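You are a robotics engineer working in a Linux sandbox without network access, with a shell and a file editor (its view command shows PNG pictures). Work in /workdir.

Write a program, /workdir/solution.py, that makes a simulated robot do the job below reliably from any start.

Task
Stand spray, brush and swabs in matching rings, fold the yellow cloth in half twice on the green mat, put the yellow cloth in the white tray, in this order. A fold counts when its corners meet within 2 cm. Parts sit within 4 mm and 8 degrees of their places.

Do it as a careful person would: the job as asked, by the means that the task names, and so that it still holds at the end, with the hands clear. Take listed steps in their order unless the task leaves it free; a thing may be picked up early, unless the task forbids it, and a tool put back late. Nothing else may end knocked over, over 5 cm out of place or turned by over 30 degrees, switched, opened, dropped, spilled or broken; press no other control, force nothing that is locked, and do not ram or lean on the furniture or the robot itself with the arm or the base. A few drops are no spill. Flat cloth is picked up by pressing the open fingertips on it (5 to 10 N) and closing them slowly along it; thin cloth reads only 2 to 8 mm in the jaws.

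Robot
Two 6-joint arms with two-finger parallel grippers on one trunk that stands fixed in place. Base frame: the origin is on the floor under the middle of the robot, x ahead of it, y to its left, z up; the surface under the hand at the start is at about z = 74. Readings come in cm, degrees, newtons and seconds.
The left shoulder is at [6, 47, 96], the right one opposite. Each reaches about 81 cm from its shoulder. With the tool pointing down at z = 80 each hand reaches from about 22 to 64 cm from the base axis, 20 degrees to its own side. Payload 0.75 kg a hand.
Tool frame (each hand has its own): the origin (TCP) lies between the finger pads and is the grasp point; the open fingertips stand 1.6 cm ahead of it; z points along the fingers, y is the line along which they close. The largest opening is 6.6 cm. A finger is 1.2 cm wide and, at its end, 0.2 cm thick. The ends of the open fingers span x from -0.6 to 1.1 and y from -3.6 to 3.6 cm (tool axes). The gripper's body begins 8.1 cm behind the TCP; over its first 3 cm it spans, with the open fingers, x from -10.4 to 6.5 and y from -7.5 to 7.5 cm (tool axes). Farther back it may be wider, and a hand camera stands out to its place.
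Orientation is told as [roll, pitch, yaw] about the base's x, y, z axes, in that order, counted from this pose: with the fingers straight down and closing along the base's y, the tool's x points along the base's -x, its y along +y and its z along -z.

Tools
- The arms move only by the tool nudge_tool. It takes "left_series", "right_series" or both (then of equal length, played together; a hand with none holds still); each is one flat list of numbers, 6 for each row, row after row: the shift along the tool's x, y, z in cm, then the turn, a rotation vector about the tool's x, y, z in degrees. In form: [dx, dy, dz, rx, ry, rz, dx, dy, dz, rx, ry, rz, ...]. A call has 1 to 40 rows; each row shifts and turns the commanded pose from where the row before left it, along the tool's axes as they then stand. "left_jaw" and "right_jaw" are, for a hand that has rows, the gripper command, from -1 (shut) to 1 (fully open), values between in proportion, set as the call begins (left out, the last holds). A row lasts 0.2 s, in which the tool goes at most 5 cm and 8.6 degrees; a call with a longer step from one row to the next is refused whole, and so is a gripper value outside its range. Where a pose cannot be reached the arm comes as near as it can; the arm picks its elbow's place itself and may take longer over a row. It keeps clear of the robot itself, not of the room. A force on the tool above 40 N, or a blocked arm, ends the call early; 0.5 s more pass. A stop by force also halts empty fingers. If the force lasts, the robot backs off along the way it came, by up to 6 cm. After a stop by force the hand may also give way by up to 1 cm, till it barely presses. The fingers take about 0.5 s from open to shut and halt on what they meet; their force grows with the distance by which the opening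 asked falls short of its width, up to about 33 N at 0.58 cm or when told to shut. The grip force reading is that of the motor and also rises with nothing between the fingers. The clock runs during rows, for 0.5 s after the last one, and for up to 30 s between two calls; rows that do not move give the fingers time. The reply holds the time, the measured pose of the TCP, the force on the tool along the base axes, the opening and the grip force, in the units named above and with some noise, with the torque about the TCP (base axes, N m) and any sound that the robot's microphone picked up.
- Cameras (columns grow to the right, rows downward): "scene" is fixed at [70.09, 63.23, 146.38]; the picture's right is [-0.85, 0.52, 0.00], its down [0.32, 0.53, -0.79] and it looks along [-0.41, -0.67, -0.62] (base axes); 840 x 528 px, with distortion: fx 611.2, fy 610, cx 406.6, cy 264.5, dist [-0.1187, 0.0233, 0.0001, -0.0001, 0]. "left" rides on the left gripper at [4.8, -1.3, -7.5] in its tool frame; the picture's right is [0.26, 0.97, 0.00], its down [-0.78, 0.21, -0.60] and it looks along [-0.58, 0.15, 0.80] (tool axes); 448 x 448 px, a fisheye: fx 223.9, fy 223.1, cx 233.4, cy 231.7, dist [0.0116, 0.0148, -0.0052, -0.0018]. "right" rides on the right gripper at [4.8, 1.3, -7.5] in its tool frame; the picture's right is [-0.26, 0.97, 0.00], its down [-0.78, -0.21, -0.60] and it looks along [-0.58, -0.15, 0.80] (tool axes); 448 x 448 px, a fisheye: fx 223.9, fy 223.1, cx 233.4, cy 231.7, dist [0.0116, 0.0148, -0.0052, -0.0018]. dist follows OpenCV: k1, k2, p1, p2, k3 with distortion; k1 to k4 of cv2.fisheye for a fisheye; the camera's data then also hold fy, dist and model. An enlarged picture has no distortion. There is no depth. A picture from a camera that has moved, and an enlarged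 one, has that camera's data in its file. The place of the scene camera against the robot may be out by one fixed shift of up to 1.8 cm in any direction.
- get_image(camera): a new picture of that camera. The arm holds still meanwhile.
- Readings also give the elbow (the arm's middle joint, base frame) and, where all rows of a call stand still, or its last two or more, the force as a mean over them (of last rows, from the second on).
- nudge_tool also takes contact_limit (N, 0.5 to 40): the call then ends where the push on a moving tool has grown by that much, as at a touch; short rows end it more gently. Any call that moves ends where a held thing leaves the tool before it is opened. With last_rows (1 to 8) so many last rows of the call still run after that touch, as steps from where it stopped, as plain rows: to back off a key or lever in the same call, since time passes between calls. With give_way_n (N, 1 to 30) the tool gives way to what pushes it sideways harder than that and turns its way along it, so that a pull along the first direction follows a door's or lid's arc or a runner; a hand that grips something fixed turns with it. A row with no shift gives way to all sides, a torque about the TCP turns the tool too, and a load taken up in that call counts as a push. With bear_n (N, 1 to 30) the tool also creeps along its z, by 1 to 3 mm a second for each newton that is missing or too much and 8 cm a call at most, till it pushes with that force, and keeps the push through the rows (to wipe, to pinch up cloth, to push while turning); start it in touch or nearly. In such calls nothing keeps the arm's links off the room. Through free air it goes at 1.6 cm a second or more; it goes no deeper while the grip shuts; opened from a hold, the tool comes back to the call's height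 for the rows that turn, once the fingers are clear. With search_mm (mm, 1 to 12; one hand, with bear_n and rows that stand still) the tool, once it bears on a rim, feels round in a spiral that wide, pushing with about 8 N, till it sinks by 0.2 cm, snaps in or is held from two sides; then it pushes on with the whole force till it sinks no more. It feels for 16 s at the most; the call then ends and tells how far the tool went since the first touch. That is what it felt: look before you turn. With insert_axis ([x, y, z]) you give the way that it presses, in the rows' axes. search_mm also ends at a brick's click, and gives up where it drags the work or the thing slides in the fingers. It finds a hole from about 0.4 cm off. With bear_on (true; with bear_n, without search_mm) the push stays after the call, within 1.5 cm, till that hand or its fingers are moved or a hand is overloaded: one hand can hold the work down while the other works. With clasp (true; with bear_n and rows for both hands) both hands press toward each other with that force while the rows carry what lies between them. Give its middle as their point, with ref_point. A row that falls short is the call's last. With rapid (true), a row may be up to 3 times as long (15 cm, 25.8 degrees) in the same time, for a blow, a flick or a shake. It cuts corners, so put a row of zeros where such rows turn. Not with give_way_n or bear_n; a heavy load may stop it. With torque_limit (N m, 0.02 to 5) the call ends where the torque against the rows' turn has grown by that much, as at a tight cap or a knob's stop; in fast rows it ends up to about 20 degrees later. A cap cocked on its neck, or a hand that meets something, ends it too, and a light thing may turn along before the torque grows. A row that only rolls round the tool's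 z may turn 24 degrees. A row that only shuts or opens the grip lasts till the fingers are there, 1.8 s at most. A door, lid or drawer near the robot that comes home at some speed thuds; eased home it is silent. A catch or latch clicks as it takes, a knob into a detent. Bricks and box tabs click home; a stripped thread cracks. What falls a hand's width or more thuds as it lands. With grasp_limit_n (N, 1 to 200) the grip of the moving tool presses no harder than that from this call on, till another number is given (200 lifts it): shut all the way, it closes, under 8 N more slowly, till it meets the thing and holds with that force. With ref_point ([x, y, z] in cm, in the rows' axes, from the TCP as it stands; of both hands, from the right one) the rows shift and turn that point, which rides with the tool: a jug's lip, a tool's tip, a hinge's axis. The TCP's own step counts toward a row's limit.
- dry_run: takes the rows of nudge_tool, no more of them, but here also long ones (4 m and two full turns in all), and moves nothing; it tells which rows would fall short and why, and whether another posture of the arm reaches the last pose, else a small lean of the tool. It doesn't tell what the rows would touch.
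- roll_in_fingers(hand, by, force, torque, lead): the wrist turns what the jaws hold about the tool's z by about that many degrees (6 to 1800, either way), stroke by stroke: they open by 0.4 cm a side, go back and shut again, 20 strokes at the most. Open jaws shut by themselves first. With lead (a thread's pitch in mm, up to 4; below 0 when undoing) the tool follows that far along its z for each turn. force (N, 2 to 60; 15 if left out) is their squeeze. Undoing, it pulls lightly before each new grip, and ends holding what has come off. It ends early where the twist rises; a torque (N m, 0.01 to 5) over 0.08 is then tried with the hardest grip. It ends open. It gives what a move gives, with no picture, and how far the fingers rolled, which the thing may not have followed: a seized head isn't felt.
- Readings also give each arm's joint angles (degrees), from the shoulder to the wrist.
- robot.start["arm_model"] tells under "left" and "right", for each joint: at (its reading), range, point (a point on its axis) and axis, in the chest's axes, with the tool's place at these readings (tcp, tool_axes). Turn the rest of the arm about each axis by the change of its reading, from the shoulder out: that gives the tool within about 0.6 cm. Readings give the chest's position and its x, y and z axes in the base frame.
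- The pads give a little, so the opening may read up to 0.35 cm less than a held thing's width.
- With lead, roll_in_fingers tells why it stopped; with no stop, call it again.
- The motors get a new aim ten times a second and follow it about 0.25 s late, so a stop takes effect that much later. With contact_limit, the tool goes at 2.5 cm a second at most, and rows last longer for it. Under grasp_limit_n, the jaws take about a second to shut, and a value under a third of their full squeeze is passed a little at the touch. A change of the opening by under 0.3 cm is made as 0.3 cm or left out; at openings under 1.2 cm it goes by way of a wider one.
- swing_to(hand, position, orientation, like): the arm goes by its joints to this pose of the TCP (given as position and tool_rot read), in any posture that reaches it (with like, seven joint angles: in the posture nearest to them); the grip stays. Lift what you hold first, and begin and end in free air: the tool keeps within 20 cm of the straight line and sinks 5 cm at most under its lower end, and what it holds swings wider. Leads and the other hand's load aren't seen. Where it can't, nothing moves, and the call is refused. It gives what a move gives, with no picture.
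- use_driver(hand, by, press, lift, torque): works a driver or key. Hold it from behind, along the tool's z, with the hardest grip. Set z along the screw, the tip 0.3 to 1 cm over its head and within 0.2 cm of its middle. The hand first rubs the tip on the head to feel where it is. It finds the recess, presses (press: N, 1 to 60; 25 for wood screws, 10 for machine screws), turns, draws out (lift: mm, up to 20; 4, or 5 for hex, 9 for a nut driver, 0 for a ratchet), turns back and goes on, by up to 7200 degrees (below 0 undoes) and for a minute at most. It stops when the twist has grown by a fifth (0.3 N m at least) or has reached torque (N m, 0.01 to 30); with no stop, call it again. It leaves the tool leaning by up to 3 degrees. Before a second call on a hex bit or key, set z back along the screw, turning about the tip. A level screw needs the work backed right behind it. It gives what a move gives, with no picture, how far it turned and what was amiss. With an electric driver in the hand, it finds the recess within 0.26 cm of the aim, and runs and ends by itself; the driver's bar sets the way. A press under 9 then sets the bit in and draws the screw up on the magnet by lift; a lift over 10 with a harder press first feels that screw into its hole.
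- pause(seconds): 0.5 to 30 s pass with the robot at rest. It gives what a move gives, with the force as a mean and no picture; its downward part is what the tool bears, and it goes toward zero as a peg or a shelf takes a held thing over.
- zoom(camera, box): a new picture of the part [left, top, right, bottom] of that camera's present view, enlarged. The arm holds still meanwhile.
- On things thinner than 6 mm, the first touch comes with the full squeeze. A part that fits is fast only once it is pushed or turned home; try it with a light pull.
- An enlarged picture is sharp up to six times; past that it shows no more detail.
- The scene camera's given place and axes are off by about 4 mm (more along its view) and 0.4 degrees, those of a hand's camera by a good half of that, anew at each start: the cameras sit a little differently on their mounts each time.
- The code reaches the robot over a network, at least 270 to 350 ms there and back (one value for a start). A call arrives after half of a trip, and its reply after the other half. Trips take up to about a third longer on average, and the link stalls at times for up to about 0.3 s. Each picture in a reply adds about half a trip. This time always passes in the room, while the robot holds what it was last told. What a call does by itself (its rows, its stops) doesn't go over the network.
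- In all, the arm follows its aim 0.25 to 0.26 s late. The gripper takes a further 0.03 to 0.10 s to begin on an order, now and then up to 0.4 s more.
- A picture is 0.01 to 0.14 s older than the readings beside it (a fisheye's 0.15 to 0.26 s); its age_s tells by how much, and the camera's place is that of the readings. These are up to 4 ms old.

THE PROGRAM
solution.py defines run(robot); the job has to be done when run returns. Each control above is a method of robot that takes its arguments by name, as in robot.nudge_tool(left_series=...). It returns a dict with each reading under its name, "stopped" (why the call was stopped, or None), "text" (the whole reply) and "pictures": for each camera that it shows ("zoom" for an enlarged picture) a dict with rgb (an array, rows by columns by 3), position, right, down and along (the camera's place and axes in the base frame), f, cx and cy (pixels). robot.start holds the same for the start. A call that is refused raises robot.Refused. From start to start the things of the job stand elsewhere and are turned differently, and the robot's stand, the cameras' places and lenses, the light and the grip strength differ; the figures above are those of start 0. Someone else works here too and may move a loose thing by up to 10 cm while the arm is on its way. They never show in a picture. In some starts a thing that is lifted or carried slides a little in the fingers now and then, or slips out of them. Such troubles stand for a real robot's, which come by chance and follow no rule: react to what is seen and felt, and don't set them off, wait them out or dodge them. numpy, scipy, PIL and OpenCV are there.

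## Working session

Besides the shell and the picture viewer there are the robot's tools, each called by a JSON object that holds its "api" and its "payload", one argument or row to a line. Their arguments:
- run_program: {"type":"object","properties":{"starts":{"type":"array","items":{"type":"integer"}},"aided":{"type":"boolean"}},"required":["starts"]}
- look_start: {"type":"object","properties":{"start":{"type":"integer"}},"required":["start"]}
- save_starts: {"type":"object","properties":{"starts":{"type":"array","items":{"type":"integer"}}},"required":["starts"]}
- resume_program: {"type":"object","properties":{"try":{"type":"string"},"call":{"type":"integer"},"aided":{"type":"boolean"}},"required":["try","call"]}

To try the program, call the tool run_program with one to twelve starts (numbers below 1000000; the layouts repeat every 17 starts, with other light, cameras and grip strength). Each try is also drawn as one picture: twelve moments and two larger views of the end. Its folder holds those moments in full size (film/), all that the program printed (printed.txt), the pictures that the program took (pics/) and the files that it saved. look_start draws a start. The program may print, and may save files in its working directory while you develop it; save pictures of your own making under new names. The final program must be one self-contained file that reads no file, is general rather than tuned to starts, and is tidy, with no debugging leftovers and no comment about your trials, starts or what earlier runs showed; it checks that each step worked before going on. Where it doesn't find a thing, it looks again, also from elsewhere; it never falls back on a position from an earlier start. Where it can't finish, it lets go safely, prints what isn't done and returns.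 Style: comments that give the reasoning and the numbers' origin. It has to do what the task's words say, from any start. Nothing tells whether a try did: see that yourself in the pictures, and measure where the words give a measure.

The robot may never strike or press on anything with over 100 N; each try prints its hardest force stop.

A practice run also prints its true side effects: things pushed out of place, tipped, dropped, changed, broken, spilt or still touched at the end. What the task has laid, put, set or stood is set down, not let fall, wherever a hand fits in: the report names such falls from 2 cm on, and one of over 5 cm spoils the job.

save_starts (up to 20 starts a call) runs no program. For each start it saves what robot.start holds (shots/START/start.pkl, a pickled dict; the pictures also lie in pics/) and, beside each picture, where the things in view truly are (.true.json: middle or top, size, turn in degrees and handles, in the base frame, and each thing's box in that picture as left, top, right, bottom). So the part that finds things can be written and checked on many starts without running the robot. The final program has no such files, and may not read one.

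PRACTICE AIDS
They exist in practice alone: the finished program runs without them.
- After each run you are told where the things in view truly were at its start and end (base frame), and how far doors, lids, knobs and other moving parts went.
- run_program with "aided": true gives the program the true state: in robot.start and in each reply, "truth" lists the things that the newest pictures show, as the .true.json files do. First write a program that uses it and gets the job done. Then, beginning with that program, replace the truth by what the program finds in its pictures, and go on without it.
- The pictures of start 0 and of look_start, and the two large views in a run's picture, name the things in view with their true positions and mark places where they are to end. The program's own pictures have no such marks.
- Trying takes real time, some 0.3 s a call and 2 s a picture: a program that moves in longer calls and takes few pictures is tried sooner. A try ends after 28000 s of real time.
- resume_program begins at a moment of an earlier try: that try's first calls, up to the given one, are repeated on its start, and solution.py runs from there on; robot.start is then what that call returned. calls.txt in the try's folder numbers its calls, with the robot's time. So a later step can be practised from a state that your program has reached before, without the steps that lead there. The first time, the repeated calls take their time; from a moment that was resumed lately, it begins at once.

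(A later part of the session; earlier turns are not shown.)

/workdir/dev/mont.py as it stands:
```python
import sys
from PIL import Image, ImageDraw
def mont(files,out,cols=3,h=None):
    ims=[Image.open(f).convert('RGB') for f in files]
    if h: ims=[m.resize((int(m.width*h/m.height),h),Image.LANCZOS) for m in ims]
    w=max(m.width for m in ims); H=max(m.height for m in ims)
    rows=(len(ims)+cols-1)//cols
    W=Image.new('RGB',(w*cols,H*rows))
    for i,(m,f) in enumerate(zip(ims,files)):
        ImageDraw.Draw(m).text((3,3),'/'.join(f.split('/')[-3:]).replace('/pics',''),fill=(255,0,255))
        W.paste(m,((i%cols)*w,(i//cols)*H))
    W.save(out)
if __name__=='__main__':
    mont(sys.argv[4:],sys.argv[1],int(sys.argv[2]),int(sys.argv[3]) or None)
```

```bash
cd /workdir/src; cat e_bench.py f_items.py
```

```text
# ---------------------------------------------------------------- what is known of the bench

TRAVEL = TABLE + 16.5   # at this height of the TCP the whole hand clears the standing spray
GOOD_FIT = 0.55         # a right fit has 0.7 and more of its outline on edges, a wrong one under 0.5


class Bench:
    """Where the mat, the tray and the loose items were last seen, and the ways to look for them."""

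    def __init__(self, robot):
        self.rig = Rig(robot)
        self.left, self.right = self.rig.hands
        self.mat = self.tray = None
        self.places = {}     # (foot, axis) of each item that isn't in its ring
        self.filled = []     # the items that are

    def locate(self, hand, spread=(0.4, 1.5)):
        """Correct a hand's pose by what its camera sees of the mat; returns the corrected view."""
        view = self.rig.look(hand)
        about = hand.pose[0]
        shift, rotation, count = register(view, self.mat, about, spread)
        P('locate', hand.name, shift, turn_vector(rotation), count)  # dbg
        if count < 60:
            return view
        hand.correct(shift, rotation)
        return view.moved(shift, rotation, about)

    def survey(self):
        """Find the mat, and calibrate all three cameras on it."""
        scene = self.rig.look()
        self.mat = find_mat(scene)
        if self.mat is None:
            # The arms may hide it: with the hands apart, any of the cameras will do.
            self.rig.move({hand: [(np.array([32, 22 * hand.side, TABLE + 30]), tool_axes(0))] for hand in self.rig.hands})
            scene = self.rig.look()
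            self.mat = find_mat(scene) or find_mat(self.rig.look(self.left)) or find_mat(self.rig.look(self.right))
        if self.mat is None:
            raise Trouble("the green mat was not found")
        self.rig.move({hand: [(self.mat.middle + [-10, 13 * hand.side, 18], tool_axes(0))] for hand in self.rig.hands},
                      step=4.5, hold=1)
        for hand in self.rig.hands:
            self.locate(hand, (2.0, 5.0))
        # The arms know the base frame better than the scene camera does, so the mat is placed by them.
        common = at_height((self.left.shift + self.right.shift) / 2, 0)
        self.mat = Mat(self.mat.middle - common, self.mat.yaw)
        for hand in self.rig.hands:
            hand.correct(-common, np.eye(3))
        self.rig.scene_error = register(scene, self.mat, scene.eye, (2.0, 0.5))[:2]
        P('mat', self.mat.middle, self.mat.yaw, self.left.shift, self.right.shift)  # dbg

    def parked(self, hand):
        """A pose beside the mat's near corner, out of the other hand's way."""
        return self.mat.middle + [-15, 28 * hand.side, 22], tool_axes(0)

    def travel(self, poses, **options):
        """Take hands to poses by way of the travelling height."""
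        def path(hand, goal):
            start, end = (hand.within_reach((at_height(pose[0], max(pose[0][2], TRAVEL)), pose[1]))
                          for pose in (hand.pose, goal))
            point, axes = blend(start, end, 0.5)
            # The shorter way round may lead through the end of the last joint; then take the other.
            twists = [wrap(bearing(pose[1][:, 1]) - 90 - bearing(pose[0] - hand.shoulder))
                      for pose in (start, (point, axes), end)]
            if abs(twists[1] - (twists[0] + twists[2]) / 2) > 90:
                axes = axes @ turn(UP * 180)
            return [start, (point, axes), end, goal]

        return self.rig.move({hand: path(hand, goal) for hand, goal in poses.items()}, hold=1, **options)

    def overview(self, spot):
        """Views of a spot from the right hand, above and in front of it, and from the scene camera."""
        hand = self.right
        yaw = bearing(spot - hand.shoulder)
        self.travel({hand: (at_height(spot, TABLE + 19) - heading(yaw) * 9, tool_axes(yaw, 25))},
                    jaws={hand: FULL_OPENING}, step=4.0)
        return [self.locate(hand), self.rig.look()]

    def overviews(self, spot):
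        """One overview after another: first of a spot, then of the places round it."""
        for offset in ((0, 0), (4, 13), (4, -13), (-14, 8), (-14, -14), (0, 0)):
            yield self.overview(spot + np.r_[offset, 0])

    def work_area(self):
        """The table as far as the right hand reaches."""
        grid = table_grid(self.right.shoulder, 80, 0.4)
        return grid[(length(grid - at_height(self.right.shoulder, TABLE)) < 80) & (grid[:, 0] > 20)]

    def find_tray(self):
        if not any(self.see_tray(views) for views in self.overviews(self.beyond_tray())):
            raise Trouble("the white tray was not found")

    def see_tray(self, views):
        """Follow the tray in the first view, or else look for it anew in all. Tells whether it was seen."""
        for anew in (False, True):
            guess = find_tray(views, self.work_area(), self.filled) if anew else self.tray
            if guess is not None:
                tray, fit = guess.fitted(views[:1])
                P('tray', anew, tray.foot, round(tray.yaw, 1), round(fit, 2), TRUE('white tray'))  # dbg
                if fit > GOOD_FIT:
                    self.tray = tray
                    return True
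        return False

    def beyond_tray(self):
        """The spot from which the rings and the things behind them show in one picture."""
        self.tray = self.tray or find_tray([self.rig.look()], self.work_area(), self.filled)
        if self.tray is None:
            return self.mat.middle + [8, -MAT_SIZE * 0.8, 0]   # the right arm's own part of the table
        return self.tray.foot + heading(self.tray.yaw) * 8

    def see_items(self, views):
        """Note which items stand in their rings and where the others are; those not seen are forgotten."""
        grid = self.work_area()
        grid = grid[~self.tray.holds(grid, 0.5) & (length(grid - self.tray.foot) < 40)]
        self.places = {}
        for item in ITEMS:
            if item in self.filled:
                continue
            foot, mark = find_standing(views, item, grid)
            if mark > 0.3:
                foot, _, fit = fit_item(views[:1], item, foot, UP, (1, 1, 0.3), 0.1, 0.8)
                P('found', item.name, foot, round(mark, 2), round(fit, 2), TRUE(NAMES[item.name]))  # dbg
                if fit > GOOD_FIT:
                    self.places[item] = foot, UP

    def obstacles(self, but=None):
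        return np.concatenate([self.tray.surface()] + [item.surface(*place) for item, place in self.places.items()
                                                       if item is not but])


# ---------------------------------------------------------------- standing an item in its ring

PAD = np.array([0.0, 0.0, 0.6])   # the middle of the pads' flat ends, in the tool frame
SQUEEZE = 25                      # newtons: firm, and under the full 33 that could dent a thin tube


class Stander:
    """Takes one item with the right hand and stands it in its ring."""

    def __init__(self, bench, item):
        self.bench, self.rig, self.hand, self.item = bench, bench.rig, bench.right, item
        self.held = None   # foot and axis in the tool frame

    def run(self):
        for _ in range(5):
            self.find()
            if self.pick() and self.carry() and self.insert() and self.is_home():
                self.bench.filled.append(self.item)
                return
        raise Trouble(f"the {self.item.name} could not be stood in its ring")

    def find(self):
        for views in self.bench.overviews(self.bench.beyond_tray()):
            if self.bench.see_tray(views):
                self.bench.see_items(views)
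                if self.item in self.bench.places:
                    return
        raise Trouble(f"the {self.item.name} or the tray was not found")

    def grip_pose(self, foot, axes):
        return foot + UP * self.item.grip - axes @ PAD, axes

    def plan_grip(self, foot):
        """The axes and opening that leave most room round the upright item.

        The tool leans 25 degrees or more in the plane of its pads: that gives reach, keeps the pads along
        the item, lifts the housing over its top and shows its foot to the camera.
        """
        hand, others, radial = self.hand, self.bench.obstacles(self.item), bearing(foot - self.hand.shoulder)
        best = -np.inf, None, None
        for yaw in radial + np.arange(-70, 71, 7):
            for lean in range(25, 55, 3):
                pose = self.grip_pose(foot, tool_axes(yaw, lean))
                if not (hand.reaches(pose) and hand.reaches(raised(pose, 8))):
                    continue
                for play in (1.1, 0.8, 0.5):
                    opening = 2 * (self.item.radius + play)
                    room = min(clearance(p, opening, others) for p in (pose, backed(pose, 2), backed(pose, 5)))
                    mark = min(room, 1.2) + 0.6 * play - 0.004 * abs(yaw - radial) - 0.015 * lean
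                    if mark > best[0]:
                        best = mark, pose[1], opening
                        P_ = np.round([room, yaw, lean, play], 1)  # dbg
        if best[1] is None:
            raise Trouble(f"the {self.item.name} is out of reach")
        P('plan', self.item.name, P_)  # dbg
        return best[1:]

    def pick(self):
        """Close in on the item with a fresh look before each step, since it may have been moved."""
        hand, rig, item = self.hand, self.rig, self.item
        foot = self.bench.places[item][0]
        axes, opening = self.plan_grip(foot)
        self.bench.travel({hand: backed(self.grip_pose(foot, axes), 9)}, jaws={hand: opening})
        for back, reach in ((3.0, 1.2), (0.0, 0.6), (0.0, 0.6)):
            foot, _, fit = fit_item([rig.look(hand)], item, foot, UP, (0.8, 0.8, 0.4), 0.5, reach)
            P('see', item.name, foot, round(fit, 2), TRUE(NAMES[item.name]))  # dbg
            if fit < GOOD_FIT:
                return self.withdraw(opening)
            pose = backed(self.grip_pose(foot, axes), back)
            if length(pose[0] - hand.pose[0]) > 1:
                rig.move({hand: [pose]}, step=1.5, hold=1)
            elif length(pose[0] - hand.pose[0]) > 0.4:
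                # A short step gets lost in the joints' friction; coming down anew lands within 1 mm.
                rig.move({hand: [backed(pose, 2), pose]}, step=1.0, hold=1)
        self.held = self.in_hand(foot, UP)
        rig.stay([hand], 4, jaws={hand: 0}, grasp_limit_n=SQUEEZE)
        SHOW('gripped', hand)  # dbg
        return self.holding() or self.withdraw(opening)

    def holding(self):
        """The pads give, so the opening reads up to 0.35 cm under the item's width."""
        return -0.5 < self.hand.opening - 2 * self.item.radius < 0.3

    def withdraw(self, opening):
        """Open and back out along the fingers, the way they came. Returns False, for a step that failed."""
        self.rig.stay([self.hand], 4, jaws={self.hand: opening})
        pose = self.hand.pose
        self.rig.move({self.hand: [raised(backed(pose, 2), 1), raised(backed(pose, 8), 2)]}, step=1.2)
        return False

    def in_hand(self, foot, axis):
        point, axes = self.hand.pose
        return (foot - point) @ axes, axis @ axes

    def in_world(self, pose=None):
        point, axes = pose or self.hand.pose
        return point + axes @ self.held[0], axes @ self.held[1]

    def see_held(self):
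        """Measure how the item sits in the fingers now; it may have slid or turned in them."""
        item, (foot, axis) = self.item, self.in_world()
        view = self.rig.look(self.hand)
        grip, hinge = foot + axis * item.grip, self.hand.pose[1][:, 1]
        fits = []
        # It can only slide along itself and turn in the plane of the pads.
        for slid, turned in [(0, 0)] + [(s, t) for s in (0, 1, -1, 2) for t in (0, -10, 10, -20, 20)][1:]:
            axis = turn(hinge * turned) @ self.in_world()[1]
            fits.append(fit_item([view], item, grip - axis * (item.grip + slid), axis, (0.4, 0.4, 0.4), 5.0, 0.8))
            if fits[-1][2] > 0.85:
                break
        foot, axis, _ = max(fits, key=lambda fitted: fitted[2])
        close = self.rig.enlarge(self.hand, view, [foot, foot + axis * item.grip], item.radius + 0.4)
        foot, axis, fit = fit_item([close], item, foot, axis, (0.4, 0.4, 0.4), 5.0, 0.4)
        new = self.in_hand(foot, axis); P('held', item.name, len(fits), round(fit, 2), 'change', new[0] - self.held[0], np.degrees(new[1] - self.held[1]), TRUE(NAMES[item.name]))  # dbg
        if fit > GOOD_FIT:
            self.held = self.in_hand(foot, axis)

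    def upright_pose(self, foot, yaw):
        """The pose, at about that yaw, in which the held item stands upright with its foot at a place."""
        axes = tool_axes(yaw, np.degrees(np.arctan2(-self.held[1][0], -self.held[1][2])))
        axes = turn_between(axes @ self.held[1], UP) @ axes
        return foot - axes @ self.held[0], axes

    def plan_release(self, foot):
        """The yaw that leaves most room to stand the held item at a place, open the fingers and leave."""
        hand, item = self.hand, self.item
        others, radial = self.bench.obstacles(item), bearing(foot - hand.shoulder)
        others = others[length((others - foot)[:, :2]) > item.rim + 0.1]

        def mark(yaw):
            pose = self.upright_pose(foot, yaw)
            if not (hand.reaches(pose) and hand.reaches(raised(pose, 9))):
                return -np.inf
            room = min(clearance(p, 2 * item.radius + 1.4, others) for p in (pose, raised(pose, 3), backed(pose, 3)))
            return min(room, 1.5) - 0.01 * abs(yaw - radial)

        return max(radial + np.arange(-70, 71, 5), key=mark)

    def carry(self):
        """Bring the item over its ring, no higher than the things on the way ask for."""
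        hand, item, ring = self.hand, self.item, self.bench.tray.ring(self.item)
        self.yaw, others = self.plan_release(ring), self.bench.obstacles(item)
        near = cKDTree(others)
        for height in (6.5, 9.0, 10.5, 13.5):   # over the rings, the swabs, the brush and the spray
            start = raised(hand.pose, TABLE + height - self.in_world()[0][2])
            end = self.upright_pose(at_height(ring, TABLE + height), self.yaw)
            way = [blend(start, end, share) for share in np.linspace(0, 1, 15)]
            if all(clearance(pose, hand.opening, others) > 1.5
                   and near.query(item.surface(*self.in_world(pose)))[0].min() > 1.5 for pose in way):
                break
        P('carry', height, round(self.yaw))  # dbg
        self.rig.move({hand: [start, end]}, step=1.8, hold=1)
        return self.holding()

    def see_ring(self, ring):
        """The ring's foot, from a guess that may be 2 cm off; None if it isn't there."""
        def fitted(view, guess, spread, reach):
            view.block(self.item.surface(*self.in_world()), margin=0.01 * view.f[0])
            x, fit = fit_edges([view], lambda x, view: self.item.ring_outline(guess + x, view.eye), spread, reach)
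            P('  ring', guess + x, round(fit, 2))  # dbg
            return guess + x, fit

        view = self.rig.look(self.hand)
        offsets = [np.zeros(3)] + [heading(angle) * r for r in (1, 2) for angle in np.arange(0, 360, 60 / r)]
        for offset in offsets:
            foot, fit = fitted(view, ring + offset, (0.6, 0.6, 0.3), 0.7)
            if fit > 0.65:
                close = self.rig.enlarge(self.hand, view, [foot, foot + UP * RING_HEIGHT], self.item.rim + 0.6)
                foot, fit = fitted(close, foot, (0.3, 0.3, 0.1), 0.4)
                if fit > 0.65:
                    return foot
        return None

    def lower(self, foot, heights, step, **options):
        """Take the upright item's foot through some heights over a place; returns how far it stays above."""
        self.rig.move({self.hand: [self.upright_pose(foot + UP * h, self.yaw) for h in heights]},
                      step=step, hold=1, **options)
        return self.in_world()[0][2] - foot[2] - heights[-1]

    def insert(self):
        """Lower the item into its ring and let go.

        The ring leaves 0.75 mm of play, and the bevel of the item's foot finds it from 2 mm off. The hand's
        camera sees both, so its own error drops out. A foot that lands on the rim stays behind its aim; it
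        is lifted, measured again and tried beside.
        """
        bench, item = self.bench, self.item
        ring = bench.tray.ring(item)
        for offset in [np.zeros(3)] * 2 + [heading(angle) * 0.17 for angle in (0, 180, 90, 270, 45, 225)]:
            if not self.holding():
                return False
            self.see_held()
            ring = self.see_ring(ring)
            if ring is None:
                # The tray has been moved: look from higher up, and go there.
                self.lower(self.in_world()[0], [TABLE + 13.5 - self.in_world()[0][2]], 1.8)
                if bench.see_tray([self.rig.look(self.hand), self.rig.look()]):
                    self.carry()
                ring = bench.tray.ring(item)
                continue
            self.lower(ring + offset, [max(self.in_world()[0][2] - ring[2], RING_HEIGHT + 2), RING_HEIGHT + 1.2], 0.8)
            seen = self.see_ring(ring)
            if seen is None:
                continue
            ring = seen
            behind = self.lower(ring + offset, [RING_HEIGHT + 0.7, RING_HEIGHT - 0.7], 0.25, pressing=True)
            P('ENTER', item.name, offset[:2], self.in_world()[0] - ring, LOG.calls[-1]['right']['F'])  # dbg
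            if behind < 0.45 and self.lower(ring, [1.2], 0.4, pressing=True) < 0.6:
                # If it sits high in the fingers, these stop over the rim and it slides down the last millimetres.
                tips = self.hand.pose[0] + finger_corners(self.hand.opening, 1) @ self.hand.pose[1].T
                lowest = max(RING_HEIGHT + 0.15 + self.in_world()[0][2] - tips[:, 2].min(), -0.2)
                behind = self.lower(ring, [lowest], 0.4, pressing=True)
                P('HOME', self.in_world()[0] - ring, LOG.calls[-1]['right']['F'])  # dbg
                if behind + lowest < 1.2:
                    self.ring = ring
                    self.rig.ease([self.hand])
                    self.withdraw(2 * item.radius + 1.4)
                    return True
            self.lower(ring, [RING_HEIGHT + 2.4], 0.6)
        raise Trouble(f"the {item.name} would not go into its ring")

    def is_home(self):
        """Whether the top of the item's body shows over its ring, seen from 30 degrees above the table."""
        hand, item = self.hand, self.item
        yaw = bearing(self.ring - hand.shoulder)
        self.bench.travel({hand: (at_height(self.ring, TABLE + 12) - heading(yaw) * 14, tool_axes(yaw, 30))},
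                          jaws={hand: FULL_OPENING})
        top = self.ring + UP * (item.body - 0.5) + np.outer([-0.4, 0, 0.4], heading(yaw + 90))
        home = coloured([self.rig.look(hand)], item.colour, top)
        P('RESULT', self.item.name, home, TRUE(NAMES[self.item.name]), TRUE('white tray'))  # dbg
        return home.any()
```

```bash
cd /workdir/src; cat d_solids.py
```

```text
# ---------------------------------------------------------------- round things and their rings

class Item:
    """A round thing that goes into the ring of its colour. All sizes are measured on the things."""

    def __init__(self, name, colour, radius, body, crown, height, grip, slot):
        self.name, self.colour = name, colour
        self.radius, self.body = radius, body       # the coloured cylinder
        self.crown, self.height = crown, height     # radius and top of the cap, bristles or swab heads
        self.grip = grip                            # where the fingers take it, from its foot
        self.slot = slot                            # its ring's place, left of the middle ring
        self.bore, self.rim = radius + 0.075, radius + 0.405

    def outline(self, foot, axis, eye):
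        """The edges of the coloured cylinder: (colour, points, outward normals)."""
        edge = limb(foot, axis, self.radius, eye)
        bevel = 0.15
        foot_seen = (eye - foot) @ axis < 0
        span = (edge, 360 - edge) if foot_seen else (-edge, edge)
        points, normals = arc(foot + axis * bevel, axis, self.radius - bevel, eye, *span, 18)
        return [(self.colour, *flanks(foot, axis, self.radius, 0.3, self.body - 0.3, eye, 16)),
                (self.colour, points + bevel * normals, normals)]

    def outline_over_ring(self, foot, eye):
        return [(self.colour, *flanks(foot, UP, self.radius, RING_HEIGHT + 0.6, self.body - 0.2, eye, 12))]

    def ring_outline(self, foot, eye, filled=False):
        """The ring against the tray, and its lit top face against its shaded walls."""
        edge, top = limb(foot, UP, self.rim, eye), foot + UP * RING_HEIGHT
        near = [(self.colour, *flanks(foot, UP, self.rim, 0.3, RING_HEIGHT - 0.3, eye, 7)),
                (self.colour, *arc(foot, UP, self.rim, eye, -edge, edge, 16)),
                ("white", *arc(top, UP, self.rim, eye, -edge, edge, 16))]
        if filled:
            return near + self.outline_over_ring(foot, eye)
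        bore, outward = arc(top, UP, self.bore, eye, 0, 350, 36)
        return near + [(self.colour, *arc(top, UP, self.rim, eye, edge, 360 - edge, 16)), ("white", bore, -outward)]

    def surface(self, foot, axis):
        return np.r_[tube(foot, axis, self.radius, 0, self.body), tube(foot, axis, self.crown, self.body, self.height)]


# The grip leaves the fingertips over the ring when the thing is home, and lies over its centre of mass.
ITEMS = (Item("spray", "blue", 1.6, 7.8, 1.0, 11.2, 6.0, 6.6),
         Item("brush", "red", 1.1, 5.3, 0.95, 8.5, 4.9, 0.0),
         Item("swabs", "black", 1.4, 6.7, 1.25, 8.0, 5.2, -6.2))
RING_HEIGHT = 3.0
TRAY_FLOOR = TABLE + 0.4
TRAY_SIZE = np.array([26.0, 20.6])
RINGS_FROM_MIDDLE = 10.1        # along the tray, from its middle to the row of rings
WELL_FROM_MIDDLE = -2.7         # and to the middle of the 19.8 cm square well for the cloth


def limb(foot, axis, radius, eye):
    """The angle, from the side that faces the eye, at which a cylinder turns out of sight."""
    return np.degrees(np.arccos(min(radius / length(np.cross(eye - foot, axis)), 0.99)))


def spokes(axis, first, angles):
    angles = np.radians(angles)[:, None]
    return np.cos(angles) * first + np.sin(angles) * np.cross(axis, first)


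def arc(middle, axis, radius, eye, start, end, count):
    """Points of a circle, with the outward normals of the planes in which the eye sees it there."""
    radial = spokes(axis, across(axis, eye - middle), np.linspace(start, end, count))
    points = middle + radius * radial
    normals = unit(np.cross(np.cross(axis, radial), points - eye))
    return points, normals * np.sign((normals * radial).sum(1))[:, None]


def flanks(foot, axis, radius, low, high, eye, count):
    edge = limb(foot, axis, radius, eye)
    normals = np.repeat(spokes(axis, across(axis, eye - foot), [-edge, edge]), count, 0)
    return foot + radius * normals + np.tile(np.linspace(low, high, count), 2)[:, None] * axis, normals


def tube(foot, axis, radius, low, high):
    radial = spokes(axis, across(axis, np.array([0.48, 0.6, 0.64])), np.arange(0, 360, 30))
    levels = np.linspace(low, high, int((high - low) / 0.7) + 2)
    return (foot + radius * radial + levels[:, None, None] * axis).reshape(-1, 3)


# Weights on red, green and blue that make the step from a grey ground to each colour about 1, once it is
# divided by the brightness. "white" is for a lit face beside a shaded one.
TINTS = {"blue": np.array([-3.0, 0, 3.0]), "red": np.array([2.2, -2.2, 0]), "black": -np.ones(3), "white": np.ones(3)}


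def brightness(colours):
    return colours.sum(-1) + 40   # the 40 keeps the grain of dark pixels down


def tint(colours, colour):
    return -np.log(brightness(colours)) if colour == "black" else colours @ TINTS[colour] / brightness(colours)


def contrast(views, outline):
    """How well an outline that may be 3 mm off parts its colour from the ground: 0 to about 1."""
    total, count = 0.0, 10.0   # an outline that is hardly seen gets no high mark
    for view in views:
        for colour, points, normals in outline(view.eye):
            if colour != "white":
                inside, outside = view.colours(points - 0.35 * normals), view.colours(points + 0.35 * normals)
                step = tint(inside, colour) - tint(outside, colour)
                seen = view.shows(points + 0.35 * normals)
                total += np.clip(step / 0.5, -0.5, 1)[seen].sum()
                count += seen.sum()
    return total / count


def coloured(views, colour, points):
    """Which points show a colour in some view."""
    found = np.zeros(points.shape[:-1], bool)
    for view in views:
        colours = view.colours(points)
        if colour == "black":   # no hue to go by: it is what is much darker than most of the picture
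            match = brightness(colours) < 0.58 * np.median(brightness(view.smooth[view.blocked == 0]))
        else:
            match = tint(colours, colour) > 0.5
        found |= match & view.shows(points)
    return found


def table_grid(middle, half, step):
    steps = np.arange(-half, half + 1e-6, step)
    return at_height(middle, TABLE) + np.stack(np.meshgrid(steps, steps, [0.0]), -1).reshape(-1, 3)


def nearest_edges(view, colour, points, normals, reach):
    """How far along its normal each point's edge lies, whether there is one, and the picture's grain in cm."""
    pixel = length(points - view.eye).mean() / view.f[0]
    half, span = max(1.2 * pixel, reach / 8), max(reach, 2.5 * pixel)
    offsets = np.linspace(-span, span, 25)
    inside, outside = (view.colours(points[:, None] + (offsets + side * half)[:, None] * normals[:, None])
                       for side in (-1, 1))
    # From afar only a step toward the right colour counts. Close by, any sharp step does: gloss washes
    # the colour out at a cylinder's sides, and a thing in its ring has the same colour on both.
    steps = (inside - outside) @ TINTS[colour] if reach > 0.2 else 2.5 * length(inside - outside)
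    steps /= brightness(inside.mean(1))[:, None]
    peak = np.argmax(steps * (1 - 0.35 * (offsets / span) ** 2), 1)
    height = steps[np.arange(len(points)), peak]
    mass = np.clip(steps - 0.6 * height[:, None], 0, None) + 1e-9
    mass *= np.abs(offsets - offsets[peak][:, None]) < 1.5 * half
    return mass @ offsets / mass.sum(1), (height > 0.1) & (peak > 0) & (peak < 24), pixel


def fit_edges(views, outline, spread, reach=1.0):
    """Least squares fit of outline(x, view) to the edges in some views, from x = 0 give or take `spread`.

    Returns x and the share of the visible outline that then lies on an edge.
    """
    x, prior = np.zeros(len(spread)), np.diag(np.array(spread, float) ** -2)
    for limit in np.r_[np.geomspace(reach, 0.15, 5), 0.1, 0.1]:
        slopes, misses, weights, fits = [], [], [], []
        for view in views:
            varied = [outline(x + 1e-3 * step, view) for step in np.eye(len(x))]
            for part, (colour, points, normals) in enumerate(outline(x, view)):
                miss, found, pixel = nearest_edges(view, colour, points, normals, limit)
                seen = view.shows(points)
                noise = np.hypot(0.8 * pixel, 0.015)
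                scale = max(limit / 4, noise)
                slopes.append(np.stack([((other[part][1] - points) * normals).sum(1) / 1e-3 for other in varied], 1))
                misses.append(miss)
                weights.append((found & seen) / (1 + (miss / scale) ** 2) ** 2 / noise ** 2)
                fits.append((found & (np.abs(miss) < 1.5 * scale))[seen])
                LOG.edges(view, points, seen, found & (np.abs(miss) < 1.5 * scale), limit == reach and part == 0 and view is views[0])  # dbg
        slopes, misses, weights, fits = map(np.concatenate, (slopes, misses, weights, fits))
        x = x + np.linalg.solve(slopes.T * weights @ slopes + prior, slopes.T @ (weights * misses) - prior @ x)
    LOG.draw(slopes.T * weights @ slopes + prior)  # dbg
    return x, fits.sum() / max(len(fits), 20)


def fit_item(views, item, foot, axis, spread, lean, reach=1.0):
    """An item's foot and axis near a guess, and how well they fit. It leans about the place of the grip."""
    first = across(axis, np.array([0.48, 0.6, 0.64]))
    sideways = np.array([first, np.cross(axis, first)])

    def place(x):
        leant = unit(axis + np.radians(x[3:]) @ sideways)
        return foot + x[:3] + item.grip * (axis - leant), leant

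    x, fit = fit_edges(views, lambda x, view: item.outline(*place(x), view.eye), [*spread, lean, lean], reach)
    return *place(x), fit


class Tray:
    """The tray, placed by the foot of its middle ring and the bearing from its well to its rings."""

    def __init__(self, foot, yaw, filled):
        self.foot, self.yaw, self.filled = foot, yaw, filled   # filled: the items that stand in it
        self.middle = foot - heading(yaw) * RINGS_FROM_MIDDLE
        self.well = self.middle + heading(yaw) * WELL_FROM_MIDDLE

    def ring(self, item):
        return self.foot + heading(self.yaw + 90) * item.slot

    def holds(self, points, margin=0.0):
        local = (points - self.middle) @ turn(UP * self.yaw)
        return (np.abs(local[..., :2]) < TRAY_SIZE / 2 + margin).all(-1)

    def surface(self):
        return np.concatenate([tube(self.ring(item), UP, item.rim, 2, RING_HEIGHT) for item in ITEMS]
                              + [item.surface(self.ring(item), UP) for item in self.filled])

    def outline(self, eye):
        return [part for item in ITEMS for part in item.ring_outline(self.ring(item), eye, item in self.filled)]

    def fitted(self, views, reach=0.8):
        def varied(x):
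            return Tray(self.foot + x[:3], self.yaw + x[3], self.filled)

        x, fit = fit_edges(views, lambda x, view: varied(x).outline(view.eye), [1.0, 1.0, 0.3, 4.0], reach)
        return varied(x), fit


def find_tray(views, grid, filled):
    """The tray from its blue and its red ring, which nothing else matches as a pair; or None."""
    def best_rings(item):
        feet = grid + UP * (TRAY_FLOOR - TABLE)
        wall = tube(np.zeros(3), UP, (item.bore + item.rim) / 2, RING_HEIGHT, RING_HEIGHT)[:12]
        feet = feet[coloured(views, item.colour, feet + UP * 2.2)]
        feet = feet[coloured(views, item.colour, feet[:, None] + wall).mean(1) > 0.4]
        marks = [contrast(views, lambda eye: item.ring_outline(foot, eye, item in filled)) for foot in feet]
        return feet[np.argsort(marks)[::-1][:25]]

    blue, red = ITEMS[:2]
    reds, blues = best_rings(red), best_rings(blue)
    trays = [Tray(r, bearing(b - r) - 90, filled) for r in reds for b in blues
             if abs(length(b - r) - blue.slot) < 0.4]
    marks = [contrast(views, tray.outline) for tray in trays]
    P('tray marks', len(reds), len(blues), len(trays), np.max(marks, initial=0))  # dbg
    return trays[np.argmax(marks)] if trays and max(marks) > 0.3 else None


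def find_standing(views, item, grid):
    """The best place on the grid for an upright item, and its mark."""
    feet = grid[coloured(views, item.colour, grid + UP * 1.5)]
    feet = feet[coloured(views, item.colour, feet[:, None] + np.outer([0.3, 3.0, item.body - 0.6], UP)).sum(1) >= 2]
    marks = [contrast(views, lambda eye: item.outline(foot, UP, eye)) for foot in feet]
    return (feet[np.argmax(marks)], max(marks)) if marks else (None, 0.0)


# ---------------------------------------------------------------- room for the gripper

# Lower and upper corners in the tool frame: the fingers' rail, the wrist, and the housing and the
# camera that stand out on either side (the camera is taken on both sides of the middle).
GRIPPER_BOXES = np.array([[[-3.2, -7.7, -12.0], [3.2, 7.7, -8.1]], [[-4.0, -4.0, -24.0], [4.0, 4.0, -12.0]],
                          [[-10.8, -2.6, -14.0], [-3.0, 2.6, -8.1]], [[3.0, -2.8, -10.0], [6.5, 2.8, -6.5]]])


def clearance(pose, opening, points):
    """The least distance from the gripper to some points."""
    local = (points - pose[0]) @ pose[1]
    x, y, z = np.abs(local[:, 0]), np.abs(local[:, 1]) - opening / 2, local[:, 2]
    width = np.clip((TIP - z) / 5.1, 0, 1)   # the wedge of finger_corners
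    beyond = np.c_[x - 0.6 - 2.1 * width, np.maximum(-y, y - 0.3 - 2.4 * width), np.maximum(z - TIP, -8.1 - z)]
    boxes = np.maximum(GRIPPER_BOXES[:, :1] - local, local - GRIPPER_BOXES[:, 1:])
    outside = np.concatenate([beyond[None], boxes])
    return (length(np.maximum(outside, 0)) + np.minimum(outside.max(-1), 0)).min()


def backed(pose, distance):
    return pose[0] - distance * pose[1][:, 2], pose[1]


def raised(pose, height):
    return pose[0] + UP * height, pose[1]
```

```bash
cd /workdir; cat dev/c.sh; for s in 340 394 412; do echo == $s; grep -E 'RESULT|HOME|ENTER|tray|found' runs/043_start$s/out.txt | cut -c1-170 | head -24; done; echo; grep -vE 'tray|locate' runs/043_start538/out.txt | tail -42 | cut -c1-190
```

```text
#!/bin/bash
# usage: c.sh RUN regex [width] -- one line per start
for d in $(ls -d /workdir/runs/$1_start* | sort -t t -k3 -n); do echo "$(basename $d | sed 's/.*start//'): $(grep -E "$2" $d/out.txt | sed -E "s/^#[0-9]+ t=[0-9]+ +//; s/'//g; s/  +/ /g; s/\[ /[/g; s/ \]/]/g; s/np.float64//g; s/left/L/g; s/right/R/g; s/([0-9])\. /\1 /g; s/([0-9])\.\]/\1]/g; s/(^|[ [-])0\./\1./g; ${4:-}" | cut -c1-${3:-170} | tr '\n' '|')"; done
== 340
#6 t=6 tray marks 25 25 126 0.9073677213024183
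#9 t=10 tray False [ 52.12 -25.09  74.62] 0.9 0.84 ([41.8, -25.0, 75.7], 0)
#9 t=10 found spray [ 62.24 -45.1   73.75] 0.73 0.86 ([61.4, -45.0, 79.6], 0)
#9 t=10 found brush [ 69.34 -16.01  73.88] 0.85 1.0 ([69.0, -16.5, 78.2], 0)
#9 t=10 found swabs [ 68.56 -30.67  73.87] 0.91 1.0 ([67.9, -31.0, 78.0], 0)
#25 t=35 ENTER spray [0. 0.] [ 0.16 -0.03  2.29] [1.4, 2.7, 2.4]
#27 t=38 HOME [ 0.23 -0.   -0.01] [-0.3, -0.1, 5.4]
#32 t=47 RESULT spray [ True  True  True] ([52.0, -18.8, 80.0], 0) ([41.8, -25.0, 75.7], 0)
#35 t=50 tray False [ 52.11 -25.14  74.57] 0.7 0.82 ([41.8, -25.0, 75.7], 0)
#35 t=50 found brush [ 69.29 -16.02  73.87] 0.86 1.0 ([69.0, -16.5, 78.2], 0)
#35 t=50 found swabs [ 68.5  -30.66  73.82] 0.91 1.0 ([67.9, -31.0, 78.0], 0)
#51 t=74 ENTER brush [0. 0.] [ 0.   -0.04  2.37] [-0.1, 0.5, 2.6]
#53 t=77 HOME [-0.01 -0.02 -0.15] [0.5, 0.3, 2.6]
#58 t=86 RESULT brush [False False False] ([51.9, -25.3, 78.6], 0) ([41.8, -25.1, 75.7], 0)
#61 t=89 tray False [ 52.08 -25.17  74.56] 0.7 0.77 ([41.8, -25.1, 75.7], 0)
#61 t=89 found swabs [ 68.49 -30.66  73.8 ] 0.91 1.0 ([67.9, -31.0, 78.0], 0)
#64 t=93 tray False [ 52.07 -25.11  74.49] 1.3 0.77 ([41.8, -25.1, 75.7], 0)
#64 t=93 found swabs [ 68.29 -30.69  73.72] 0.91 1.0 ([67.9, -31.0, 78.0], 0)
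#67 t=98 tray False [ 51.87 -25.27  74.65] 0.4 0.71 ([41.8, -25.1, 75.7], 0)
#67 t=98 found swabs [ 68.17 -30.64  73.82] 0.91 1.0 ([67.9, -31.0, 78.0], 0)
#70 t=102 tray False [ 52.35 -24.98  74.3 ] 0.5 0.67 ([41.8, -25.1, 75.7], 0)
#70 t=102 found swabs [ 68.33 -30.49  73.96] 0.89 1.0 ([67.9, -31.0, 78.0], 0)
#73 t=106 tray False [ 52.5  -25.01  74.32] 0.5 0.63 ([41.8, -25.1, 75.7], 0)
#73 t=106 found swabs [ 68.69 -30.56  73.9 ] 0.91 1.0 ([67.9, -31.0, 78.0], 0)
== 394
#6 t=8 tray marks 25 25 189 0.9032469003289624
#9 t=12 tray False [ 51.45 -25.53  74.78] 0.5 0.51 ([41.8, -25.0, 75.7], 0)
#9 t=12 tray marks 25 25 224 0.8208338282741273
#9 t=12 tray True [ 51.63 -25.23  74.33] 0.8 0.81 ([41.8, -25.0, 75.7], 0)
#9 t=12 found spray [ 62.77 -21.84  73.69] 0.7 0.9 ([63.0, -22.0, 79.6], 0)
#9 t=12 found brush [ 58.04 -20.62  73.65] 0.74 1.0 ([58.3, -20.8, 78.2], 0)
#9 t=12 found swabs [ 67.23 -27.91  73.63] 0.83 1.0 ([67.3, -28.1, 78.0], 0)
#25 t=40 ENTER spray [0. 0.] [-0.03  0.03  2.28] [0.2, -0.9, 1.3]
#27 t=44 HOME [-0.06  0.02 -0.1 ] [-0.4, -1.0, 4.1]
#32 t=53 RESULT spray [ True  True  True] ([51.8, -18.5, 80.0], 0) ([41.8, -25.0, 75.7], 0)
#35 t=56 tray False [ 51.61 -25.23  74.32] 1.0 0.8 ([41.8, -25.0, 75.7], 0)
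#35 t=56 found brush [ 58.03 -20.67  73.68] 0.74 1.0 ([58.3, -20.8, 78.2], 0)
#35 t=56 found swabs [ 67.22 -27.94  73.62] 0.84 1.0 ([67.3, -28.1, 78.0], 0)
#51 t=84 ENTER brush [0. 0.] [0.01 0.11 2.25] [1.8, -0.2, 2.2]
#53 t=87 HOME [ 0.13  0.14 -0.07] [-1.4, -1.8, 6.6]
#58 t=96 RESULT brush [False False False] ([52.0, -25.1, 78.6], 0) ([41.8, -25.0, 75.7], 0)
#61 t=99 tray False [ 51.61 -25.23  74.3 ] 1.1 0.77 ([41.8, -25.0, 75.7], 0)
#61 t=99 found swabs [ 67.22 -27.97  73.62] 0.84 1.0 ([67.3, -28.1, 78.0], 0)
#64 t=104 tray False [ 51.77 -25.13  74.59] 3.7 0.63 ([41.8, -25.0, 75.7], 0)
#64 t=104 found swabs [ 67.42 -28.22  73.64] 0.84 1.0 ([67.3, -28.1, 78.0], 0)
#67 t=109 tray False [ 51.5  -25.19  74.75] 4.4 0.53 ([41.8, -25.0, 75.7], 0)
#67 t=109 tray marks 25 0 0 0.0
#70 t=113 tray False [ 51.9  -25.14  74.41] 1.0 0.67 ([41.8, -25.0, 75.7], 0)
#70 t=113 found swabs [ 67.26 -28.03  74.  ] 0.8 0.7 ([67.3, -28.1, 78.0], 0)
== 412
#6 t=8 tray marks 25 25 72 0.6128344915355315
#9 t=12 tray False [ 52.21 -32.3   74.24] -0.5 0.2 ([41.8, -30.0, 75.7], 0)
#9 t=12 tray marks 25 25 101 0.6750901880652767
#9 t=12 tray True [ 51.95 -30.18  74.2 ] -0.1 0.82 ([41.8, -30.0, 75.7], 0)
#9 t=12 found spray [ 63.95 -40.57  73.72] 0.65 0.9 ([63.7, -40.5, 79.6], 0)
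#9 t=12 found brush [ 59.96 -25.49  73.65] 0.71 1.0 ([59.7, -25.6, 78.2], 0)
#9 t=12 found swabs [ 68.87 -22.42  73.92] 0.8 0.79 ([68.8, -22.5, 78.0], 0)
#25 t=40 ENTER spray [0. 0.] [0.01 0.08 2.3 ] [1.2, 0.5, 0.1]
#27 t=43 HOME [0.03 0.06 0.07] [-3.2, -0.2, 6.9]
#32 t=51 RESULT spray [ True  True  True] ([52.0, -23.6, 80.0], 0) ([41.9, -30.0, 75.7], 0)
#35 t=55 tray False [ 52.02 -30.19  74.2 ] -0.1 0.82 ([41.9, -30.0, 75.7], 0)
#35 t=55 found brush [ 59.94 -25.54  73.67] 0.71 1.0 ([59.7, -25.6, 78.2], 0)
#35 t=55 found swabs [ 69.12 -22.38  73.72] 0.73 0.96 ([68.8, -22.5, 78.0], 0)
#51 t=80 ENTER brush [0. 0.] [0.03 0.05 2.33] [1.8, -0.3, 1.4]
#53 t=84 HOME [ 0.    0.14 -0.07] [-2.1, -0.2, 5.3]
#58 t=92 RESULT brush [False False False] ([52.0, -30.1, 78.6], 0) ([41.9, -30.0, 75.7], 0)
#61 t=95 tray False [ 52.   -30.18  74.16] -0.1 0.76 ([41.9, -30.0, 75.7], 0)
#61 t=95 found swabs [ 69.16 -22.38  73.68] 0.82 1.0 ([68.8, -22.5, 78.0], 0)
#64 t=100 tray False [ 52.05 -30.25  74.  ] 0.5 0.71 ([41.9, -30.0, 75.7], 0)
#64 t=100 found swabs [ 69.11 -22.55  73.58] 0.82 1.0 ([68.8, -22.5, 78.0], 0)
#67 t=104 tray False [ 51.94 -30.16  74.  ] 0.3 0.43 ([41.9, -30.0, 75.7], 0)
#67 t=104 tray marks 25 5 0 0.0
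#70 t=108 tray False [ 52.09 -30.27  74.22] 0.9 0.66 ([41.9, -30.0, 75.7], 0)
#70 t=108 found swabs [ 69.35 -22.45  73.71] 0.82 1.0 ([68.8, -22.5, 78.0], 0)

#132 t=171   ring [ 52.44 -31.16  74.19] 0.26
#132 t=171   ring [ 53.26 -31.02  74.1 ] 0.46
#132 t=171   ring [ 52.73 -30.23  74.41] 0.21
#132 t=171   ring [ 51.88 -29.89  74.17] 0.22
#132 t=171   ring [ 51.24 -31.05  74.36] 0.2
#132 t=171   ring [ 51.98 -31.8   74.59] 0.46
#132 t=171   ring [ 52.64 -31.82  74.57] 0.35
#132 t=171   ring [ 54.14 -30.95  74.33] 0.38
#132 t=171   ring [ 54.21 -29.86  74.31] 0.18
#132 t=171   ring [ 53.47 -29.1   74.23] 0.3
#132 t=171   ring [ 52.22 -28.93  74.24] 0.32
#132 t=171   ring [ 51.08 -29.38  74.23] 0.41
#132 t=171   ring [ 50.84 -29.83  74.16] 0.36
#132 t=171   ring [ 50.42 -30.99  74.41] 0.24
#132 t=171   ring [ 50.79 -31.98  74.13] 0.32
#132 t=171   ring [ 51.3  -32.7   74.37] 0.24
#132 t=171   ring [ 52.03 -33.15  74.87] 0.36
#132 t=171   ring [ 53.31 -32.71  74.19] 0.23
#132 t=171   ring [ 53.86 -31.84  74.43] 0.3
#135 t=175 carry 6.5 34
#138 t=178 held swabs 1 0.97 change [ 0.07  0.02 -0.15] [-1.23 -0.5   0.51] ([52.0, -30.8, 84.7], 3)
#139 t=178   ring [ 52.51 -31.09  74.22] 0.34
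#139 t=178   ring [ 53.11 -31.05  74.53] 0.42
#139 t=178   ring [ 52.86 -30.31  74.39] 0.23
#139 t=178   ring [ 51.82 -29.92  74.26] 0.24
#139 t=178   ring [ 51.04 -31.19  74.59] 0.41
#139 t=178   ring [ 52.14 -31.76  74.3 ] 0.43
#139 t=178   ring [ 52.7  -31.88  74.7 ] 0.34
#139 t=178   ring [ 54.22 -30.78  74.21] 0.31
#139 t=178   ring [ 54.23 -30.18  74.32] 0.36
#139 t=178   ring [ 53.35 -29.1   74.18] 0.29
#139 t=178   ring [ 52.23 -29.14  74.35] 0.29
#139 t=178   ring [ 51.12 -29.6   74.38] 0.49
#139 t=178   ring [ 50.83 -29.93  74.34] 0.31
#139 t=178   ring [ 50.35 -31.07  74.61] 0.28
#139 t=178   ring [ 50.83 -32.01  74.31] 0.36
#139 t=178   ring [ 51.21 -32.67  74.38] 0.28
#139 t=178   ring [ 52.02 -33.18  75.12] 0.31
#139 t=178   ring [ 53.49 -32.67  74.16] 0.2
#139 t=178   ring [ 53.95 -31.9   74.38] 0.29
#142 t=182 carry 6.5 34
#143 t=185 Trouble the swabs would not go into its ring
```

```bash
cd /workdir; ls runs/043_start340/pics | sed -n 1,60p | tr '\n' ' '; echo; ls runs/043_start538/pics | grep png | tr '\n' ' '; echo; grep -vE 'tray|locate' runs/043_start538/out.txt | awk -F'[# ]' '$2>=60 && $2<=82' | cut -c1-150 | head -60
```

```text
000_left.json 000_left.png 000_right.json 000_right.png 000_scene.json 000_scene.png 001_scene.json 001_scene.png 003_left.json 003_left.png 004_right.json 004_right.png 007_scene.json 007_scene.png 009_right.json 009_right.png 010_scene.json 010_scene.png 012_right.json 012_right.png 015_right.json 015_right.png 017_right.json 017_right.png 022_right.json 022_right.png 023_zoom.json 023_zoom.png 024_right.json 024_right.png 025_zoom.json 025_zoom.png 027_right.json 027_right.png 028_zoom.json 028_zoom.png 038_right.json 038_right.png 041_right.json 041_right.png 042_scene.json 042_scene.png 044_right.json 044_right.png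 047_right.json 047_right.png 049_right.json 049_right.png 053_right.json 053_right.png 054_zoom.json 054_zoom.png 055_right.json 055_right.png 056_zoom.json 056_zoom.png 058_right.json 058_right.png 059_zoom.json 059_zoom.png 
000_left.png 000_right.png 000_scene.png 001_scene.png 003_left.png 004_right.png 007_scene.png 009_right.png 010_scene.png 012_right.png 013_scene.png 016_right.png 021_right.png 022_scene.png 024_right.png 027_right.png 029_right.png 035_right.png 036_zoom.png 037_right.png 039_right.png 040_scene.png 042_right.png 043_zoom.png 044_right.png 045_zoom.png 048_right.png 049_zoom.png 059_right.png 062_right.png 063_scene.png 065_right.png 068_right.png 070_right.png 074_right.png 075_zoom.png 076_right.png 078_zoom.png 080_right.png 081_zoom.png 091_right.png 094_right.png 095_scene.png 097_right.png 100_right.png 102_right.png 106_right.png 107_zoom.png 108_right.png 110_right.png 111_scene.png 113_right.png 114_zoom.png 115_right.png 117_right.png 118_scene.png 120_right.png 121_zoom.png 122_right.png 124_right.png 125_scene.png 127_right.png 128_zoom.png 129_right.png 131_right.png 132_scene.png 134_right.png 135_zoom.png 136_right.png 138_right.png 139_scene.png 141_right.png 142_zoom.png 143_right.png 145_right.png 146_scene.png 148_right.png 149_zoom.png 150_right.png 152_right.png 153_scene.png 155_right.png 156_zoom.png 157_right.png 159_right.png 160_scene.png 
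#60 t=90 gripped r [ 61.76 -37.23  78.74] [ -0.1 -25.4  10.5] gap 2.07 lag [ 0.11 -0.07 -0.01] F [-4.2, -0.1, 0.8]
#60 t=90 carry 6.5 25
#63 t=94 held brush 1 0.95 change [ 0.05  0.16 -0.18] [ 1.97 -0.01 -0.88] ([51.5, -24.8, 85.0], 1)
#64 t=94   ring [ 52.24 -25.47  74.09] 0.96
#65 t=94   ring [ 52.17 -25.45  74.23] 0.93
#67 t=98   ring [ 52.31 -25.45  74.06] 0.92
#68 t=98   ring [ 52.27 -25.43  74.15] 0.88
#69 t=102 ENTER brush [0. 0.] [ 0.01 -0.03  2.34] [0.8, 0.0, 1.7]
#71 t=105 HOME [-0.01 -0.09 -0.06] [1.7, -0.1, 2.7]
#76 t=113 RESULT brush [False  True False] ([51.8, -25.2, 78.6], 0) ([41.8, -25.0, 75.7], 0)
#79 t=116 found swabs [ 59.26 -27.65  73.68] 0.89 1.0 ([58.9, -27.8, 78.0], 0)
#79 t=116 plan swabs [ 1.2 55.  25.   1.1]
#81 t=121 see swabs [ 60.01 -27.7   73.88] 1.0 ([58.9, -27.8, 78.0], 0)
```

```bash
cd /workdir; ls runs/043_start340/pics | grep png | tail -16 | tr '\n' ' '; d=runs/043_start538/pics; python3 dev/mont.py /tmp/m.png 3 448 runs/043_start340/pics/038_right.png runs/043_start340/pics/069_right.png $d/091_right.png $d/106_right.png $d/108_right.png $d/110_right.png;  grep -vE 'locate' runs/043_start538/out.txt | awk -F'[# ]' '$2>=81 && $2<=100' | grep -v '  ring' | cut -c1-150 | head -30
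```

```text
056_zoom.png 058_right.png 059_zoom.png 070_right.png 072_right.png 073_scene.png 075_right.png 076_scene.png 078_right.png 079_scene.png 081_right.png 082_scene.png 084_right.png 085_scene.png 087_right.png 088_scene.png #81 t=121 see swabs [ 60.01 -27.7   73.88] 1.0 ([58.9, -27.8, 78.0], 0)
#83 t=123 see swabs [ 59.78 -27.98  73.99] 1.0 ([58.9, -27.8, 78.0], 0)
#85 t=125 see swabs [ 59.74 -28.08  74.05] 1.0 ([58.9, -27.8, 78.0], 0)
#86 t=128 gripped r [ 59.91 -28.07  79.88] [  0.1 -25.3  55. ] gap 2.66 lag [0.05 0.03 0.  ] F [-1.7, -1.5, 0.3]
#86 t=128 carry 6.5 24
#89 t=131 held swabs 20 0.82 change [ 0.21  0.03 -0.04] [ 1.65  0.65 -0.73] ([51.3, -30.9, 84.6], 1)
#93 t=135 tray False [ 52.34 -24.84  74.22] -0.3 0.78 ([41.8, -25.0, 75.7], 0)
#93 t=135 carry 6.5 29
#96 t=138 held swabs 1 0.97 change [-0.12  0.01 -0.06] [ 0.03 -0.24 -0.02] ([52.0, -30.8, 84.9], 2)
#100 t=141 tray False [ 52.42 -24.86  74.31] -0.4 0.73 ([41.8, -25.0, 75.7], 0)
#100 t=141 carry 6.5 29Traceback (most recent call last):
  File "/workdir/dev/mont.py", line 14, in <module>
    mont(sys.argv[4:],sys.argv[1],int(sys.argv[2]),int(sys.argv[3]) or None)
    ~~~~^^^^^^^^^^^^^^^^^^^^^^^^^^^^^^^^^^^^^^^^^^^^^^^^^^^^^^^^^^^^^^^^^^^^
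  File "/workdir/dev/mont.py", line 4, in mont
    ims=[Image.open(f).convert('RGB') for f in files]
         ~~~~~~~~~~^^^
    fp = builtins.open(filename, "rb")
FileNotFoundError: [Errno 2] No such file or directory: 'runs/043_start340/pics/069_right.png'
```

View /tmp/m.png

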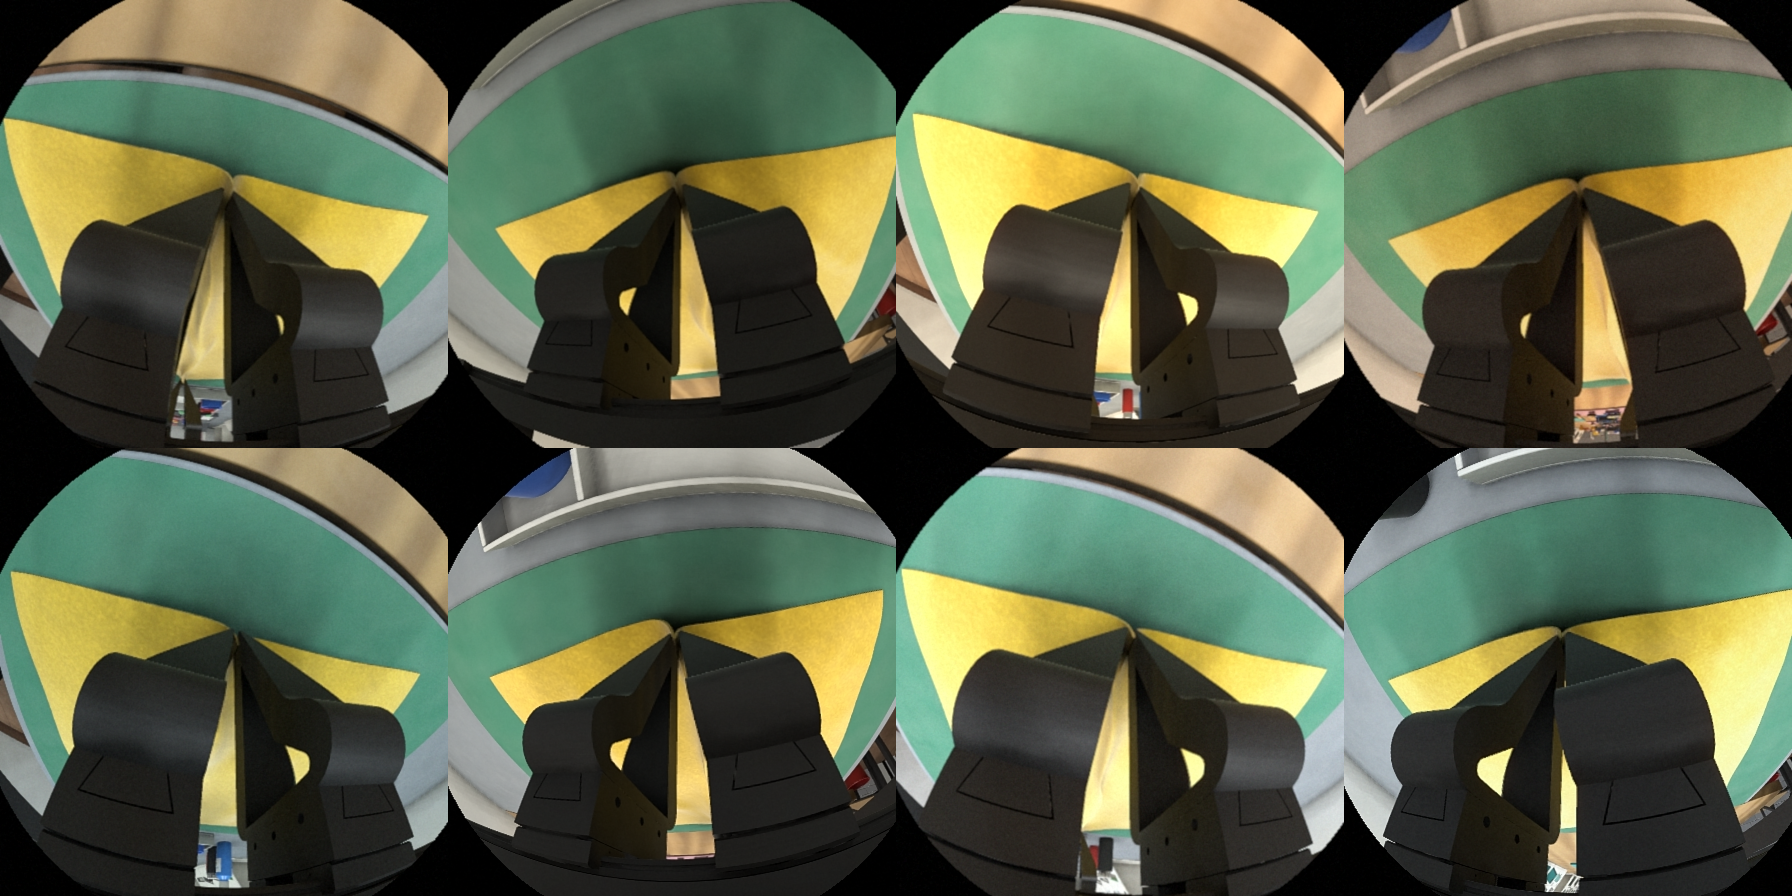

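```bash
cd /workdir; d=runs/043_start538/pics; python3 dev/mont.py /tmp/m.png 3 448 runs/043_start340/pics/038_right.png runs/043_start340/pics/070_right.png $d/091_right.png $d/106_right.png $d/108_right.png $d/110_right.png
```

```text
(no output)
```

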